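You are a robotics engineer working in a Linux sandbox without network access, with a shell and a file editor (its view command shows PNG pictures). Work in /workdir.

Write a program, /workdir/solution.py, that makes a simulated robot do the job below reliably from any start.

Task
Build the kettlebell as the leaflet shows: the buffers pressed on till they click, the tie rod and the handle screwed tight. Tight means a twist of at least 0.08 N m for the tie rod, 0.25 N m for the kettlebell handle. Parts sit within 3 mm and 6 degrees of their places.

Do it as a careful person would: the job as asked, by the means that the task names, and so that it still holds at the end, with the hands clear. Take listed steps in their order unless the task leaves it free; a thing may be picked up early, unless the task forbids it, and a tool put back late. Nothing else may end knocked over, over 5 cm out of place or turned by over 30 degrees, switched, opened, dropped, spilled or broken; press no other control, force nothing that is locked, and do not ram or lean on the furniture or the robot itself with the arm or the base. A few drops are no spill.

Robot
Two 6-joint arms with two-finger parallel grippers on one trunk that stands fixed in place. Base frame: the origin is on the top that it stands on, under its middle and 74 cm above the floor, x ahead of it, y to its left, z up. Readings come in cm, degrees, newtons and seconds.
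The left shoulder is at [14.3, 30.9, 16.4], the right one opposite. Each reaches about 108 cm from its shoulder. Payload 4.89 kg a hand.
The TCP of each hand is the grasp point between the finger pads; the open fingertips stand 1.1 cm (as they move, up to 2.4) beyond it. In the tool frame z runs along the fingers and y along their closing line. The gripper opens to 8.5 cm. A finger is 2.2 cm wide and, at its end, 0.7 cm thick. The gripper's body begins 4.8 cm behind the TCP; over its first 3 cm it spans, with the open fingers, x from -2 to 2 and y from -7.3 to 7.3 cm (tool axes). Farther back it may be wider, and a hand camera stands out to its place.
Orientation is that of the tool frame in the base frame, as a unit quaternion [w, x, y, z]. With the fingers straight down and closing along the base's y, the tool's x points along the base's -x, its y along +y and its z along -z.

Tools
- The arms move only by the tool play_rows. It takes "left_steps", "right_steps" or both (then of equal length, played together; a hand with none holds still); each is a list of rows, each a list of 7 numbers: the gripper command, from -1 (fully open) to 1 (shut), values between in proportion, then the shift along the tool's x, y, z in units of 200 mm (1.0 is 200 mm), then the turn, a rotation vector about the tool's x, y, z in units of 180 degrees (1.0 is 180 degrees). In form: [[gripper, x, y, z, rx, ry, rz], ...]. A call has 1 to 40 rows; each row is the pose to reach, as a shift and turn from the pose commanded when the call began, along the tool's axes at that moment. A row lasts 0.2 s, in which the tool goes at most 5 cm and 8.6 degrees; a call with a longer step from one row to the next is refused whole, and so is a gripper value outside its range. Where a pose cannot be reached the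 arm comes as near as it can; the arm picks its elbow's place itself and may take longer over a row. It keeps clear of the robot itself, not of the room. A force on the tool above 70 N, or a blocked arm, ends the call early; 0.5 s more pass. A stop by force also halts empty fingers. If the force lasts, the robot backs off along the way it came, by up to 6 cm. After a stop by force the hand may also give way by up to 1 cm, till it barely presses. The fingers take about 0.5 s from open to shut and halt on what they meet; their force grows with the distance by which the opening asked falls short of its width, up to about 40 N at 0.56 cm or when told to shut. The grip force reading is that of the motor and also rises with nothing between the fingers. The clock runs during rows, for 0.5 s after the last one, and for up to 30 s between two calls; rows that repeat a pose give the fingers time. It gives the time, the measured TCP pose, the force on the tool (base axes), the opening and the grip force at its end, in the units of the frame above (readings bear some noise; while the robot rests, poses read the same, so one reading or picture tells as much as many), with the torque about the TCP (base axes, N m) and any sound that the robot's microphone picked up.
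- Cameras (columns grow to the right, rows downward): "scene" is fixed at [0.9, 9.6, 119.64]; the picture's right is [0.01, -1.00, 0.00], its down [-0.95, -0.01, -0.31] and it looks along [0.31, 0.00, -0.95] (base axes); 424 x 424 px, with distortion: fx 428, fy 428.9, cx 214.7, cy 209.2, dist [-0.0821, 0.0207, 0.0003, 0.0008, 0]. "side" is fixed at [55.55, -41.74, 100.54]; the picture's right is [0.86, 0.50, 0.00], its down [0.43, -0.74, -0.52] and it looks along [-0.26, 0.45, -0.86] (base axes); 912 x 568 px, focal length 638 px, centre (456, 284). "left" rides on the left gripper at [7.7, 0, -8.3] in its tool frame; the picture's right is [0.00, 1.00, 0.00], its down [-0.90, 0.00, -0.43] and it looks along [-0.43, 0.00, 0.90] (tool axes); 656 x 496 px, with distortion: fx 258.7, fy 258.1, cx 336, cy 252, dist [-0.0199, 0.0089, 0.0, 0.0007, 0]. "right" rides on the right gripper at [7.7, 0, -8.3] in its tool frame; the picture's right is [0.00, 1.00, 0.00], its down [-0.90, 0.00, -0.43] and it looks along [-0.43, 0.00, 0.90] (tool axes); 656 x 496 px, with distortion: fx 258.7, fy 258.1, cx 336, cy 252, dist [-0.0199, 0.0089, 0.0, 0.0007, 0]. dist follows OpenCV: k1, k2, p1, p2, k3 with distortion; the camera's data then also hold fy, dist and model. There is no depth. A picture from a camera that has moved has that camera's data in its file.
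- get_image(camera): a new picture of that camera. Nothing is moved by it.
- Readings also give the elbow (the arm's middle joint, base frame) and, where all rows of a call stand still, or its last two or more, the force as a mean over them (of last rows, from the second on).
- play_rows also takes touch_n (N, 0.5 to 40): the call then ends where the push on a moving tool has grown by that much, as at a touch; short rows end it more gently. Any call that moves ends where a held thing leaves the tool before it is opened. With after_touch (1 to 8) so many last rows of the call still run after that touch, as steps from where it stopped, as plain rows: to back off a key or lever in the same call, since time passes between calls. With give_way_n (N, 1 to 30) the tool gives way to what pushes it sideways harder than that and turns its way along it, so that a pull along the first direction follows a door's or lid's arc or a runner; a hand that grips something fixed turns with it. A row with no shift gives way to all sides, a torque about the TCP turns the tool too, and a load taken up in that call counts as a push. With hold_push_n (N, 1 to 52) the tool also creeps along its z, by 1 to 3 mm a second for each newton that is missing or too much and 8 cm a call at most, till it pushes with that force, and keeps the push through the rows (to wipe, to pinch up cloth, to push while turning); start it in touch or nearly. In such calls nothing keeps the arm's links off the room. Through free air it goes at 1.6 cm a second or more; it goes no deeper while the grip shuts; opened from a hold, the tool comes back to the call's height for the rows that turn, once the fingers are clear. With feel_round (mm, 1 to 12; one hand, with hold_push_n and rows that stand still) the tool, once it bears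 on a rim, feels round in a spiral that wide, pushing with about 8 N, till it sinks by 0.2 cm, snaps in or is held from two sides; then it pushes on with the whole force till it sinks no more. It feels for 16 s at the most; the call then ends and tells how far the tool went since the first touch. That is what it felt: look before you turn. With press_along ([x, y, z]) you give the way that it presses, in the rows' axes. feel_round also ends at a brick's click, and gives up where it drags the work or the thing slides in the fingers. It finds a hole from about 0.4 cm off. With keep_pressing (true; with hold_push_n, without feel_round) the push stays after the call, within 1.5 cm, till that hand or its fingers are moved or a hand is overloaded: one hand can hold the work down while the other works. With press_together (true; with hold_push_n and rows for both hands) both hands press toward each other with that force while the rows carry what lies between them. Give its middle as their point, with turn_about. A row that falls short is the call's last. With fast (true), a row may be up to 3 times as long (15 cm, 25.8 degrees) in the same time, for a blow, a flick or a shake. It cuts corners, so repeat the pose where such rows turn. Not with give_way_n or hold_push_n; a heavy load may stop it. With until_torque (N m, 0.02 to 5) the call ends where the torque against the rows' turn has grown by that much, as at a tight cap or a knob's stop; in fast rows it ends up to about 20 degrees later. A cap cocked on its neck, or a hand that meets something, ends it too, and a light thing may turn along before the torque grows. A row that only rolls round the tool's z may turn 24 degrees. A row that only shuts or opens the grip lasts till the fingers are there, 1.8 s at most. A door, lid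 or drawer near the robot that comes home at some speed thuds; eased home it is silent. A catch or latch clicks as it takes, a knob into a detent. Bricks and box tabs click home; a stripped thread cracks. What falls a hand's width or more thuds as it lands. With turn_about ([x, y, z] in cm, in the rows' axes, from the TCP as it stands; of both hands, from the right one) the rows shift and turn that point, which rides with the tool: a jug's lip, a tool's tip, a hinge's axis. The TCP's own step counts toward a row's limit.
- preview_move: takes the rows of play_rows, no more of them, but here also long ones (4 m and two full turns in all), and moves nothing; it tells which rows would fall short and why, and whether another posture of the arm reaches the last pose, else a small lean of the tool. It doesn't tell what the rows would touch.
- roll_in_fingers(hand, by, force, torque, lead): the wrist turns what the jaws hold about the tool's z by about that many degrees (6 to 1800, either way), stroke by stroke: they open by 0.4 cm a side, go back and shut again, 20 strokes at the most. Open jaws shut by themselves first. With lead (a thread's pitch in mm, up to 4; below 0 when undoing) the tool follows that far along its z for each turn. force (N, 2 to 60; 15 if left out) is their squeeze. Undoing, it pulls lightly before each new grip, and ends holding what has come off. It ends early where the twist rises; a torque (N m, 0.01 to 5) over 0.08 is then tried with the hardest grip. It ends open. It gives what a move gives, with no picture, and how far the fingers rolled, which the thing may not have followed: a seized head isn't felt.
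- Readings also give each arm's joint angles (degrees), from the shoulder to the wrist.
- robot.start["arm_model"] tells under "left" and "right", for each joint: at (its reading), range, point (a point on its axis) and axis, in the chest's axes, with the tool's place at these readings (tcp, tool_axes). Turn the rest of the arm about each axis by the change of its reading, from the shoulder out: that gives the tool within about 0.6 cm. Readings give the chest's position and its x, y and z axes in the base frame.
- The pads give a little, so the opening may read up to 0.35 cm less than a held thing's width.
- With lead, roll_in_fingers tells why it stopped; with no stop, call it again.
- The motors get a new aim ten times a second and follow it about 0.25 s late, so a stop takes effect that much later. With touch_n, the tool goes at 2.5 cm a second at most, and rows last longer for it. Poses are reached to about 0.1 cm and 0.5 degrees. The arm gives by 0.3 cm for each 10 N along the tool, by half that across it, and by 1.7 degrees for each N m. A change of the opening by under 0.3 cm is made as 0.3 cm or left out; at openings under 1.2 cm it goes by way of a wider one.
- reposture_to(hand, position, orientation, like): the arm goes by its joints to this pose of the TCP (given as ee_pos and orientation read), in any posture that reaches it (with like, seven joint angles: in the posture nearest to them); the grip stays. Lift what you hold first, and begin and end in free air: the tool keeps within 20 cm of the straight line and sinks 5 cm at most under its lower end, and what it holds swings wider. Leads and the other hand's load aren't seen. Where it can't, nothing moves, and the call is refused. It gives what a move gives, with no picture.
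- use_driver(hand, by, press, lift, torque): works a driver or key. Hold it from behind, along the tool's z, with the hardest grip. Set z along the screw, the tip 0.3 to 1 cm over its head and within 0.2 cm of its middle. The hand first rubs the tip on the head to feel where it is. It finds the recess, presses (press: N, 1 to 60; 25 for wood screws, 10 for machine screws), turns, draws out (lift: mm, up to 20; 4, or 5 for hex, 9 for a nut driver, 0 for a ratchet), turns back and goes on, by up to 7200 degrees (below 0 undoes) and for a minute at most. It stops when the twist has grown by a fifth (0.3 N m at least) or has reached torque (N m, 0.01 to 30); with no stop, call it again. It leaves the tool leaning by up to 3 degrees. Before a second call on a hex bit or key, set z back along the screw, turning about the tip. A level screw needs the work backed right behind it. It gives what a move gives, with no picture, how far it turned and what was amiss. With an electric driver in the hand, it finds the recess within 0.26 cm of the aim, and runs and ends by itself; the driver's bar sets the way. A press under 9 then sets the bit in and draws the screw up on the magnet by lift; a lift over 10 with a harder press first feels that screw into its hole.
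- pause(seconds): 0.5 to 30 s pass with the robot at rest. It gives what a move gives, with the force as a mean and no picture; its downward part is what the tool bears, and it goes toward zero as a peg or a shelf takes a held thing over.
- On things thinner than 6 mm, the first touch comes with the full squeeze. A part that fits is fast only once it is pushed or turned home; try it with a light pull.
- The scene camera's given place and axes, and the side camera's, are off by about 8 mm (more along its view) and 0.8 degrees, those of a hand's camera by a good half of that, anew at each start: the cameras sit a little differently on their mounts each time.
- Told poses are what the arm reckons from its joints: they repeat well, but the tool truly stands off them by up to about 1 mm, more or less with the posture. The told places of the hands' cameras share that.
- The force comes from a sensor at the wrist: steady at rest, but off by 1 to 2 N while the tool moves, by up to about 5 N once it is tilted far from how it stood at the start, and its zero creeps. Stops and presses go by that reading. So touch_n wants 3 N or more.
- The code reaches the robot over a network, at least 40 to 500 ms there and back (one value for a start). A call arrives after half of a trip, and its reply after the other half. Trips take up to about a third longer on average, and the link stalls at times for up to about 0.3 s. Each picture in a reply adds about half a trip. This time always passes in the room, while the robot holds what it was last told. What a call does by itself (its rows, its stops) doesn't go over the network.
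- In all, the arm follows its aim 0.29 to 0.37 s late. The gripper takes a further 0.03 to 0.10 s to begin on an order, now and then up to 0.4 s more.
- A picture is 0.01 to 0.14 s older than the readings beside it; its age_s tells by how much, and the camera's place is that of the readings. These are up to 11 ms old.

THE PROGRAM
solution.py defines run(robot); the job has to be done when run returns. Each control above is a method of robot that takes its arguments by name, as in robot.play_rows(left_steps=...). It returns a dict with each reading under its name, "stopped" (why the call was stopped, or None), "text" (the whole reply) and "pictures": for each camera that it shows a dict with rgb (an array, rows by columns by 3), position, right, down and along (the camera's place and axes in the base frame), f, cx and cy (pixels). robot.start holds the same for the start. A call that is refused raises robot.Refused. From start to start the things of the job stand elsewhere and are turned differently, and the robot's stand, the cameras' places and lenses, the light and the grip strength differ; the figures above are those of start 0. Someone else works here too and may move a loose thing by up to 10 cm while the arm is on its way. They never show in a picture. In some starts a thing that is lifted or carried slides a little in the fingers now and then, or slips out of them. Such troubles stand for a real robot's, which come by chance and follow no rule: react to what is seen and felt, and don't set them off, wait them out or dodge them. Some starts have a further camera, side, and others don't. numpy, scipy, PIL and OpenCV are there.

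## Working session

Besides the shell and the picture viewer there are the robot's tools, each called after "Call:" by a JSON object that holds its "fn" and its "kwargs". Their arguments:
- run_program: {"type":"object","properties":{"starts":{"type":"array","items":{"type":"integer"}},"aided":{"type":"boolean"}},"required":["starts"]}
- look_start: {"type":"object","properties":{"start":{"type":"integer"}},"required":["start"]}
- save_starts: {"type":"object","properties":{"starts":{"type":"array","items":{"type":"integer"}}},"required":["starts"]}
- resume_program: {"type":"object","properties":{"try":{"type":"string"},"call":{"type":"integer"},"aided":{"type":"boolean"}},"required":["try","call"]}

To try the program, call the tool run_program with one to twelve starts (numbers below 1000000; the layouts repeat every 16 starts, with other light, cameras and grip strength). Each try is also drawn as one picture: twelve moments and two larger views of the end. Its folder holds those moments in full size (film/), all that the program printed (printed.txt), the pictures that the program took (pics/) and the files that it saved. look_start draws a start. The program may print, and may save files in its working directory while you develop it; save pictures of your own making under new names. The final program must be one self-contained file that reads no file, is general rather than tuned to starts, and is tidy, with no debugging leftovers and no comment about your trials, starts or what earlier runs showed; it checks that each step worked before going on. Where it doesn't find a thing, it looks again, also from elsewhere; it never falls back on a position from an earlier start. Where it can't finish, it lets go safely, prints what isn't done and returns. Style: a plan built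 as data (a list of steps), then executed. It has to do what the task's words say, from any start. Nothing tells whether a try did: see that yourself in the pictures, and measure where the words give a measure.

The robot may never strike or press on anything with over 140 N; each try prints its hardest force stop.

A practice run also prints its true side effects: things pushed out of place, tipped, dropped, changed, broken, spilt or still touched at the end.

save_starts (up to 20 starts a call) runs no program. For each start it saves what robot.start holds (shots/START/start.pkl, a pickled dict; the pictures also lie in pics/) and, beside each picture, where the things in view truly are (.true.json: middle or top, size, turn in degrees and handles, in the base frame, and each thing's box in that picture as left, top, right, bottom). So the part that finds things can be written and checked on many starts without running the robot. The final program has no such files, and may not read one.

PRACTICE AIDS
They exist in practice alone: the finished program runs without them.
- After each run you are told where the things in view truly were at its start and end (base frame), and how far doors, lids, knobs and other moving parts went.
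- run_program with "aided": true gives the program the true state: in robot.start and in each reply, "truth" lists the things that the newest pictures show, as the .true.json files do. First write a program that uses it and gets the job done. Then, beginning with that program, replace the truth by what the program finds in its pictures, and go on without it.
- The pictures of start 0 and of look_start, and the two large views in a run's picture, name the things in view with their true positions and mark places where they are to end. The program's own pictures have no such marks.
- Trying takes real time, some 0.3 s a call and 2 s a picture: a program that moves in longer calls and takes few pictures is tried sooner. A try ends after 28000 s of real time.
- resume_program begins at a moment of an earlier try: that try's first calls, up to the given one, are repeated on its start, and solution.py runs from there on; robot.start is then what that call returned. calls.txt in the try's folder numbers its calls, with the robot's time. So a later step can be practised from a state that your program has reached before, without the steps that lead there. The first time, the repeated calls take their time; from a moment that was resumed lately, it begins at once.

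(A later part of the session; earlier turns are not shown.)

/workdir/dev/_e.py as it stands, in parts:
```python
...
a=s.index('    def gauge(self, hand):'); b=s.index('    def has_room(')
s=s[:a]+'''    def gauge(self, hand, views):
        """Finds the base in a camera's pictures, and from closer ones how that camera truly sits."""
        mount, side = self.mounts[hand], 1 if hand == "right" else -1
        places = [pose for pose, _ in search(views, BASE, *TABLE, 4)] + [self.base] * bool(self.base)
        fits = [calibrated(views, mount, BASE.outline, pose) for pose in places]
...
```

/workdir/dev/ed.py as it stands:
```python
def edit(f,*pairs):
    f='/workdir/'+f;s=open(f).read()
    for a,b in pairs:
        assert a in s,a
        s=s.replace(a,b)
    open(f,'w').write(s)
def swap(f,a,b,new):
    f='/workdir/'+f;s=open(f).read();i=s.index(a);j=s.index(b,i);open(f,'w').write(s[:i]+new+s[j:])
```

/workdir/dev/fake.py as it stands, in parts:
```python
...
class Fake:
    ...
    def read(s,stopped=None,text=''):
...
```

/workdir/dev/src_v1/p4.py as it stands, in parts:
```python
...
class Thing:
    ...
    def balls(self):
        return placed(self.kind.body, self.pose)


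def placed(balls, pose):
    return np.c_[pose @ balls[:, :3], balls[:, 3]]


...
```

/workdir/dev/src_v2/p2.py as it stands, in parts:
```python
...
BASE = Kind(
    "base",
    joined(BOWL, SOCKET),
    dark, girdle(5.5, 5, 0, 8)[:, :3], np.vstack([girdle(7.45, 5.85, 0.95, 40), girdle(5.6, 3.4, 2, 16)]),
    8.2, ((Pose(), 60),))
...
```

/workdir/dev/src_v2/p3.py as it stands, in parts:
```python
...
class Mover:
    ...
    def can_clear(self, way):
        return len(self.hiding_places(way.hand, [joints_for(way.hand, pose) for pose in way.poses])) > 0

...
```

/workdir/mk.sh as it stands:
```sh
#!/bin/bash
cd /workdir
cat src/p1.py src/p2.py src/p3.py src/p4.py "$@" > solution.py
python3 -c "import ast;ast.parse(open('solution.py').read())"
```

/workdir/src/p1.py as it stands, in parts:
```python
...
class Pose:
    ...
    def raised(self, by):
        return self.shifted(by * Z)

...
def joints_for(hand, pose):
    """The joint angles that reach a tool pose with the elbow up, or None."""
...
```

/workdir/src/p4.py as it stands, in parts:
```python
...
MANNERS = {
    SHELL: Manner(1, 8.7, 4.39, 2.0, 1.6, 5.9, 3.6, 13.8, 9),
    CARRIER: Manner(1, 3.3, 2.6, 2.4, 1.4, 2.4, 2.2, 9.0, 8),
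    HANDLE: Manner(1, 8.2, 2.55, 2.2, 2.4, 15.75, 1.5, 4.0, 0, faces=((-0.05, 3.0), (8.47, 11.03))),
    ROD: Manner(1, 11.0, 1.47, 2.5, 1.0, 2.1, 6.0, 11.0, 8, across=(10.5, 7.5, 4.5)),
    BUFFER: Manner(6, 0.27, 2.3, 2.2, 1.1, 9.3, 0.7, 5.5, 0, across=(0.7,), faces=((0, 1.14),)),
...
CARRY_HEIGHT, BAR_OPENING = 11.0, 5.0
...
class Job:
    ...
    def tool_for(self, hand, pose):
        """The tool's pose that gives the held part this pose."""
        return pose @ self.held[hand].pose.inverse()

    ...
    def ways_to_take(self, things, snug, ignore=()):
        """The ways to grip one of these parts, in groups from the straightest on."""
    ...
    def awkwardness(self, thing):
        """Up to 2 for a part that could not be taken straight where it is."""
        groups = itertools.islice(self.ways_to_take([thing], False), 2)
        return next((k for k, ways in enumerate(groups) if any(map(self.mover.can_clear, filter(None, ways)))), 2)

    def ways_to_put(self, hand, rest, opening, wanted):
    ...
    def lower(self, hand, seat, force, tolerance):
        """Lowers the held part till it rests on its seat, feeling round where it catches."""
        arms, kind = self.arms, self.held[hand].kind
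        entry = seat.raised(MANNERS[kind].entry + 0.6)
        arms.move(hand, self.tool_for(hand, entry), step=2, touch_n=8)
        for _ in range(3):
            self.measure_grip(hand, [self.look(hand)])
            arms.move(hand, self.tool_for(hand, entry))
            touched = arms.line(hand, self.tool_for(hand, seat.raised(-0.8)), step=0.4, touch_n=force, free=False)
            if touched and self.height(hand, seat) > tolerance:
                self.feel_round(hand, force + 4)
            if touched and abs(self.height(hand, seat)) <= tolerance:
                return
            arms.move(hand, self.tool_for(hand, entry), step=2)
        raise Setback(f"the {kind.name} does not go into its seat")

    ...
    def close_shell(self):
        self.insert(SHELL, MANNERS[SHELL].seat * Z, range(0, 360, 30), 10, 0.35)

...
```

```bash
cd /workdir; grep -A2 "touch_n': 10" runs/030_start46/log.txt | grep "touch_n': 10\|feel_round\|TEXT" | sed -E 's/stopped in row ([0-9]+) \(right hand\): (.{12}).*/r\1 \2/; s/\{.touch_n.: 10\}//; s/\{.hold.*\}/FEEL/; s/TEXT.*first touch//; s/\|.*//' | cut -c1-125 | awk '/^ *:/{print prev, $0; prev=""; next} {if (prev) print prev; prev=$0} END{print prev}' | tr -s ' ' | head -64
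```

```text
#18 t917 R 7r [37.29 -3.29 16.72] y-2.3 l0.5 w4.68 F[ 3.7 -37.6 1.6] T[4.55 0.66 0.24] r6 the force on
#24 t925 R 7r [37.3 -3.21 16.72] y-2.9 l0.4 w4.41 F[-0.6 -0.1 -3.5] T[ 0. -0.17 0.05] r6 the force on
#30 t932 R 7r [37.2 -3.12 17.11] y-2.3 l0.5 w4.41 F[-1.4 -0.4 -3.1] T[ 0.04 -0.11 0. ] r5 the force on
#31 t938 R 2r FEEL [37.19 -3.2 17.18] y-2.8 l0.8 w4.41 F[ 0. 0.5 -5.5] T[ 0.05 -0.11 0.01] r2 it sank and : [-0.02, -0.09, 0.05] 
#39 t957 R 7r [37.24 -3.16 17.18] y-2.3 l0.5 w4.41 F[-1. -0.2 -5.1] T[ 0.03 -0.14 0.01] r5 the force on
#40 t969 R 2r FEEL [37.37 -2.84 17.26] y-1.1 l0.5 w4.2 F[-1. 9. 10.] T[-0.11 -0.26 0.08] r2 it sank and : [0.15, 0.36, 0.15] 
#48 t982 R 7r [37.2 -2.99 16.83] y-2.2 l1.3 w4.17 F[-0.2 3.1 -4.2] T[ 0.12 -0.2 0.02] r6 the force on
#59 t996 R 7r [37.33 -2.86 16.78] y-2.6 l1.2 w4.17 F[-0.9 -0.2 -1.4] T[-0.28 0.06 -0.04] r6 the force on
#65 t1004 R 7r [37.27 -2.87 17.33] y-2.2 l1.4 w4.2 F[-1.7 0.3 -3.3] T[ 0.01 -0.05 0.01] r5 the force on
#66 t1011 R 2r FEEL [37.14 -2.9 17.21] y-3.0 l2.2 w4.17 F[ 0.5 0.6 -3.3] T[-0.02 0.01 -0.02] r2 it sank and : [-0.1, -0.03, -0.08] 
#72 t1019 R 7r [37.35 -2.89 16.78] y-2.5 l0.6 w4.17 F[-0.6 -0.1 -4.1] T[ 0.02 -0.18 0.05] r6 the force on
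#78 t1027 R 7r [37.29 -2.87 16.76] y-2.5 l0.7 w4.17 F[-0.3 0.2 -4.6] T[ 0.06 -0.13 0.01] r7 the force on
#84 t1035 R 7r [37.29 -2.87 16.79] y-2.5 l0.7 w4.17 F[-0.8 -0.3 -3.3] T[ 0.06 -0.12 0.01] r7 the force on
#95 t1049 R 7r [37.24 -2.87 17.24] y-2.5 l0.7 w4.17 F[-1.7 0.4 -4.5] T[-0.02 0. -0.02] r5 the force on
#96 t1054 R 2r FEEL [37.23 -2.94 17.21] y-3.0 l1.1 w4.17 F[-0.9 1.3 -3.4] T[-0.01 -0.11 -0.01] r2 it sank and : [0.01, -0.09, 0.02] 
#104 t1071 R 7r [37.37 -2.89 17.31] y-2.7 l0.5 w4.17 F[-1.7 0.5 -3.6] T[ 0.03 -0.08 0.04] r5 the force on
#105 t1084 R 2r FEEL [37.36 -2.81 16.75] y-4.1 l0.3 w4.17 F[-0.6 0.4 -3.8] T[ 0.05 -0.22 0.01] r2 it sank and : [-0.01, 0.06, -0.56] 
#111 t1092 R 7r [37.27 -2.94 16.73] y-2.5 l0.3 w4.17 F[ 0. 1. -3.3] T[-0.02 -0.14 0.01] r6 the force on
#117 t1099 R 7r [37.32 -2.83 17.22] y-2.5 l0.3 w4.17 F[-2.2 0.2 -4. ] T[ 0. -0.02 0.03] r5 the force on
#118 t1113 R 2r FEEL [37.25 -2.79 17.13] y-3.2 l0.9 w4.17 F[-0.9 -1.4 -3.3] T[ 0.11 -0.15 0.02] r2 it sank and : [-0.04, 0.07, -0.1] 
#127 t1131 R 8r [37.44 -2.81 16.64] y-2.4 l1.0 w4.17 F[-1.5 0.3 -3.8] T[-0.03 -0.09 0.03] r8 the force on
#136 t1145 R 8r [37.42 -2.82 17.18] y-2.6 l1.3 w4.17 F[-3.6 0.4 -2.8] T[ 0.08 -0.05 0.03] r6 the force on
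#137 t1153 R 2r FEEL [37.36 -2.75 17.05] y-2.6 l1.3 w4.17 F[-0.2 0.6 -3.4] T[ 0.05 -0.09 -0.01] r2 it sank and : [-0.12, 0.11, -0.15] 
#144 t1162 R 8r [37.44 -2.81 16.64] y-2.3 l1.0 w4.17 F[-0.2 -0.5 -3.6] T[ 0.02 -0.11 -0.04] r8 the force on
#151 t1171 R 8r [37.39 -2.81 17.06] y-2.5 l1.1 w4.17 F[-1. -0.1 -5.2] T[ 0.01 -0.14 0.02] r7 the force on
#152 t1177 R 2r FEEL [37.31 -2.94 16.65] y-1.3 l0.3 w4.17 F[ 0.1 1.5 -3.5] T[-0.06 -0.16 -0.01] r2 it sank and : [-0.14, -0.1, 0.0] 
#161 t1192 R 8r [37.36 -2.95 16.63] y-2.7 l0.1 w4.17 F[-1.1 0.3 -3.6] T[ 0.1 -0.13 0.03] r8 the force on
#173 t1208 R 8r [37.37 -2.82 17.14] y-2.2 l0.5 w4.17 F[-1.6 -0.1 -4.2] T[ 0.09 -0.08 0.05] r7 the force on
#174 t1215 R 2r FEEL [37.22 -2.86 16.66] y-1.9 l0.5 w4.17 F[ 1.3 -0.2 -4.8] T[0.04 0.02 0.02] r2 it sank and : [-0.09, -0.03, -0.44] 
#181 t1224 R 8r [37.27 -2.88 16.64] y-2.5 l0.3 w4.17 F[-1.4 -0.6 -3. ] T[-0.13 -0.1 -0.06] r7 the force on
#188 t1233 R 8r [37.28 -2.77 17.06] y-2.4 l1.1 w4.17 F[-0.4 -0.4 -3.6] T[ 0.12 -0.01 0.04] r6 the force on
#189 t1241 R 2r FEEL [37.27 -2.91 16.62] y-0.2 l0.1 w4.17 F[-0.7 0.1 -2.4] T[ 0.05 -0.24 0.04] r2 it sank and : [0.01, -0.11, -0.47] 
#196 t1250 R 8r [37.3 -2.82 17.1 ] y-2.5 l0.7 w4.17 F[-1.3 0.5 -4.3] T[ 0.01 -0.15 0.03] r6 the force on
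#197 t1256 R 2r FEEL [37.29 -2.94 16.64] y-1.6 l0.1 w4.17 F[-0.1 0.8 -3.3] T[-0.04 -0.3 -0.05] r2 it sank and : [-0.02, -0.09, -0.48] 
#204 t1265 R 8r [37.36 -2.95 16.64] y-2.2 l0.2 w4.17 F[-1. -0.1 -1.7] T[-0.06 0.01 -0.08] r8 the force on
#216 t1280 R 8r [37.39 -2.81 16.63] y-2.5 l0.3 w4.17 F[-1.2 -0.7 -3.1] T[ 0.1 -0.24 0.04] r8 the force on
#223 t1289 R 8r [37.44 -2.84 17.22] y-2.5 l0.6 w4.17 F[-2.3 -0.2 -4.8] T[ 0.04 -0.05 0.03] r6 the force on
#224 t1295 R 2r FEEL [37.25 -2.84 16.62] y-1.9 l0.3 w4.17 F[-0.1 -0.5 -2.3] T[ 0.12 -0.07 -0.01] r2 it sank and : [-0.17, 0.0, -0.58] 
#231 t1304 R 8r [37.37 -2.89 16.64] y-2.6 l0.2 w4.17 F[-1.1 -0.9 -3.1] T[ 0.14 -0.14 0.03] r7 the force on
#238 t1313 R 8r [37.37 -2.82 17.2 ] y-2.6 l0.4 w4.17 F[-2.2 0.4 -4.4] T[ 0.03 -0.08 0.02] r7 the force on
#239 t1319 R 2r FEEL [37.28 -2.87 16.63] y-2.7 l0.5 w4.17 F[-1.2 -0.6 -3.2] T[ 0.09 -0.14 0.09] r2 it sank and : [-0.11, 0.01, -0.57] 
#246 t1328 R 8r [37.32 -2.83 17.12] y-2.3 l0.6 w4.17 F[-1.5 -0.6 -3.9] T[ 0.07 -0.14 0.05] r6 the force on
#247 t1330 R 2r FEEL [37.25 -2.85 16.61] y-2.3 l0.2 w4.17 F[-1.8 -1. -2.9] T[ 0.13 -0.29 0. ] r2 it sank and : [-0.08, -0.01, -0.5] 
#254 t1340 R 8r [37.31 -2.87 16.63] y-2.9 l0.5 w4.17 F[-0.8 0.1 -4.6] T[ 0.04 -0.29 0.02] r8 the force on
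#261 t1349 R 8r [37.4 -2.85 16.64] y-2.3 l0.7 w4.17 F[-1. -0.6 -2.9] T[-0.13 -0.07 -0.03] r8 the force on
#268 t1358 R 8r [37.32 -2.94 16.64] y-2.4 l1.0 w4.17 F[-0.5 0. -3.5] T[0.05 0. 0.01] r8 the force on
#275 t1367 R 8r [37.28 -2.85 17.1 ] y-2.4 l1.2 w4.17 F[-2.2 0.2 -4. ] T[0.12 0.12 0.02] r6 the force on
#276 t1378 R 2r FEEL [37.24 -2.83 16.66] y0.2 l1.5 w4.17 F[ 0. -0.7 -3.5] T[ 0.1 -0.12 0.01] r2 it sank and : [-0.04, 0.04, -0.42] 
#288 t1393 R 8r [37.33 -2.81 16.65] y-2.3 l1.3 w4.17 F[-0.3 0. -3.5] T[ 0.06 -0.02 0.01] r8 the force on
#295 t1402 R 8r [37.32 -2.79 16.66] y-2.4 l1.5 w4.17 F[-0.9 -0.3 -3.7] T[ 0.1 -0.15 0.05] r8 the force on
#302 t1411 R 8r [37.35 -2.78 17.22] y-2.3 l1.9 w4.17 F[-0.6 -0.4 -5. ] T[ 0.05 -0.08 0.01] r6 the force on
#303 t1424 R 2r FEEL [37.31 -2.76 17.16] y-2.3 l2.0 w4.17 F[-1.4 -0.4 -3.8] T[ 0.01 -0.05 0.02] r2 it sank and : [-0.06, 0.06, -0.03] 
#310 t1433 R 8r [37.33 -2.78 16.63] y-2.9 l0.3 w4.17 F[-0.9 -0.2 -3. ] T[ 0.05 -0.15 0.03] r8 the force on
#319 t1447 R 8r [37.33 -2.77 17.15] y-2.4 l0.9 w4.17 F[-0.2 -1. -5.2] T[ 0.11 -0.08 0.03] r6 the force on
#320 t1455 R 2r FEEL [37.33 -2.93 16.65] y-0.6 l0.2 w4.17 F[-0.2 0.5 -4.8] T[ 0.08 -0.08 -0.01] r2 it sank and : [-0.01, -0.16, -0.43] 
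#332 t1470 R 8r [37.38 -2.94 16.61] y-2.9 l0.1 w4.17 F[-0.1 0.3 -4.1] T[ 0.13 -0.17 0.01] r8 the force on
#339 t1479 R 8r [37.33 -2.8 17.12] y-2.4 l0.6 w4.17 F[-1.1 -0.6 -3.7] T[ 0.05 -0.04 0.03] r7 the force on
#340 t1486 R 2r FEEL [37.4 -2.78 16.63] y-0.6 l0.3 w4.17 F[-0.3 -0.8 -3.7] T[ 0.06 -0.17 -0.01] r2 it sank and : [0.06, 0.03, -0.48] 
#347 t1496 R 8r [37.42 -2.84 16.64] y-2.7 l0.1 w4.17 F[-0.3 -0.8 -3.4] T[ 0.1 -0.02 0.03] r8 the force on
#354 t1505 R 8r [37.35 -2.85 17.09] y-2.9 l0.5 w4.17 F[-0.3 -0.2 -5.4] T[ 0.02 -0.04 0. ] r7 the force on
#355 t1515 R 2r FEEL [37.38 -2.94 16.63] y-3.2 l0.0 w4.17 F[-0.3 0.9 -1.7] T[-0.02 0.15 0.09] r2 it sank and : [0.03, -0.01, 0.0] 
```

```bash
cd /workdir; sed -i 's/range(0, 360, 30), 10, 0.35)/range(0, 360, 30), 10, 0.28)/' src/p4.py; ./mk.sh; awk 'length>110{print FILENAME": "FNR": "length": "$0}' src/p*.py; python3 -m pyflakes solution.py 2>&1 | head; python3 - <<'EOF'
import ast,re,collections
s=open('/workdir/solution.py').read();t=ast.parse(s)
names=collections.Counter(re.findall(r'[A-Za-z_]\w*',s))
defs=set()
for n in ast.walk(t):
    if isinstance(n,(ast.FunctionDef,ast.ClassDef)): defs.add(n.name)
    if isinstance(n,ast.Name) and isinstance(n.ctx,ast.Store): defs.add(n.id)
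    if isinstance(n,ast.Attribute) and isinstance(n.ctx,ast.Store): defs.add(n.attr)
    if isinstance(n,ast.alias): defs.add(n.asname or n.name)
    if isinstance(n,ast.arg): defs.add(n.arg)
print([d for d in defs if names[d]<2])
for f in ast.walk(t):
    if isinstance(f,ast.FunctionDef):
        used={n.id for n in ast.walk(f) if isinstance(n,ast.Name) and isinstance(n.ctx,ast.Load)}
        st={n.id for n in ast.walk(f) if isinstance(n,ast.Name) and isinstance(n.ctx,ast.Store)}|{a.arg for a in f.args.args}
        u=st-used-{'_','self'}
        if u: print(f.name,u)
EOF
```

```text
src/p4.py: 155: 111:             groups += [placed(balls, self.base) for balls in (BASE.body, *(part.balls for part in self.built))]
src/p4.py: 498: 114:         return next((k for k, ways in enumerate(groups) if any(map(self.mover.can_clear, filter(None, ways)))), 2)
src/p4.py: 595: 114:             touched = arms.line(hand, self.tool_for(hand, seat.raised(-0.8)), step=0.4, touch_n=force, free=False)
src/p4.py: 700: 114:         giving, taking = (mover.balls(way.hand, joints_for(way.hand, way.poses[-1]), BAR_OPENING) for way in ways)
python3.13: No module named pyflakes
['__matmul__']
red {'white'}
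yellow {'white'}
blue {'white'}
dark {'g'}
any_colour {'white', 'r', 'b'}
```

```bash
cd /workdir/dev; cat > _e.py <<'EOF'
from ed import *
edit('src/p4.py',
('''            groups += [placed(balls, self.base) for balls in (BASE.body, *(part.balls for part in self.built))]
''','''            groups.append(placed(np.vstack([BASE.body, *(part.balls for part in self.built)]), self.base))
'''),
('''        groups = itertools.islice(self.ways_to_take([thing], False), 2)
        return next((k for k, ways in enumerate(groups) if any(map(self.mover.can_clear, filter(None, ways)))), 2)
''','''        for k, ways in zip(range(2), self.ways_to_take([thing], False)):
            if any(way and self.mover.can_clear(way) for way in ways):
                return k
        return 2
'''),
('''        entry = seat.raised(MANNERS[kind].entry + 0.6)
''','''        entry, beyond = seat.raised(MANNERS[kind].entry + 0.6), seat.raised(-0.8)
'''),
('self.tool_for(hand, seat.raised(-0.8)), step=0.4','self.tool_for(hand, beyond), step=0.4'),
('''        giving, taking = (mover.balls(way.hand, joints_for(way.hand, way.poses[-1]), BAR_OPENING) for way in ways)
''','''        giving, taking = (mover.balls(way.hand, joints_for(way.hand, way.poses[-1]), BAR_OPENING)
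                          for way in ways)
'''))
EOF
python3 _e.py; (python3 fake.py 0 2 4 6 8 10 12 14 > f1.txt 2>&1 &  python3 fake.py 1 3 5 7 9 11 13 15 > f2.txt 2>&1; wait); tail -n 12 f1.txt f2.txt | cut -c1-160; cd ..; ./mk.sh dev/hook.py
```

```text
==> f1.txt <==
0 ok calls 349 rows 1694 noway 17 ['relay weight 15->lean0', 'relay weight 30->lean0', 'relay buffer 15->lean0', 'relay buffer 15->lean0'] 43s
2 ok calls 364 rows 1822 noway 2 ['relay weight 15->lean0', 'relay weight 15->lean0', 'relay buffer 30->lean0', 'relay shell 0->lean0', 'snug buffer', 'relay bu
4 ok calls 321 rows 1607 noway 2 ['relay buffer 30->lean0'] 12s
6 ok calls 371 rows 1861 noway 3 ['relay weight 30->lean0', 'relay weight 30->lean0', 'relay buffer 15->lean0', 'relay buffer 15->lean0', 'relay buffer 15->lean
8 ok calls 313 rows 1450 noway 0 ['relay buffer 45->lean0'] 10s
10 ok calls 329 rows 1577 noway 1 ['relay buffer 15->lean0', 'relay buffer 15->lean0'] 13s
12 ok calls 328 rows 1540 noway 1 ['relay weight 15->lean0', 'relay weight 15->lean0'] 13s
14 ok calls 328 rows 1609 noway 2 ['relay weight 15->lean0', 'relay handle 90->lean96', 'one watch'] 18s

==> f2.txt <==
1 ok calls 316 rows 1570 noway 5 ['relay buffer 15->lean0'] 13s
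3 ok calls 314 rows 1453 noway 0 ['relay weight 15->lean0'] 13s
5 ok calls 327 rows 1564 noway 1 ['relay weight 15->lean0', 'relay buffer 30->lean0'] 28s
7 ok calls 331 rows 1580 noway 35 ['relay weight 15->lean0', 'relay weight 30->lean0'] 33s
9 ok calls 317 rows 1499 noway 3 ['relay buffer 15->lean0'] 15s
11 ok calls 316 rows 1554 noway 6 ['relay weight 30->lean0'] 16s
13 ok calls 329 rows 1579 noway 3 ['relay weight 15->lean0', 'relay buffer 15->lean0', 'one watch'] 28s
15 ok calls 332 rows 1559 noway 5 ['relay weight 15->lean0', 'relay buffer 15->lean0', 'relay buffer 30->lean0'] 21s
```

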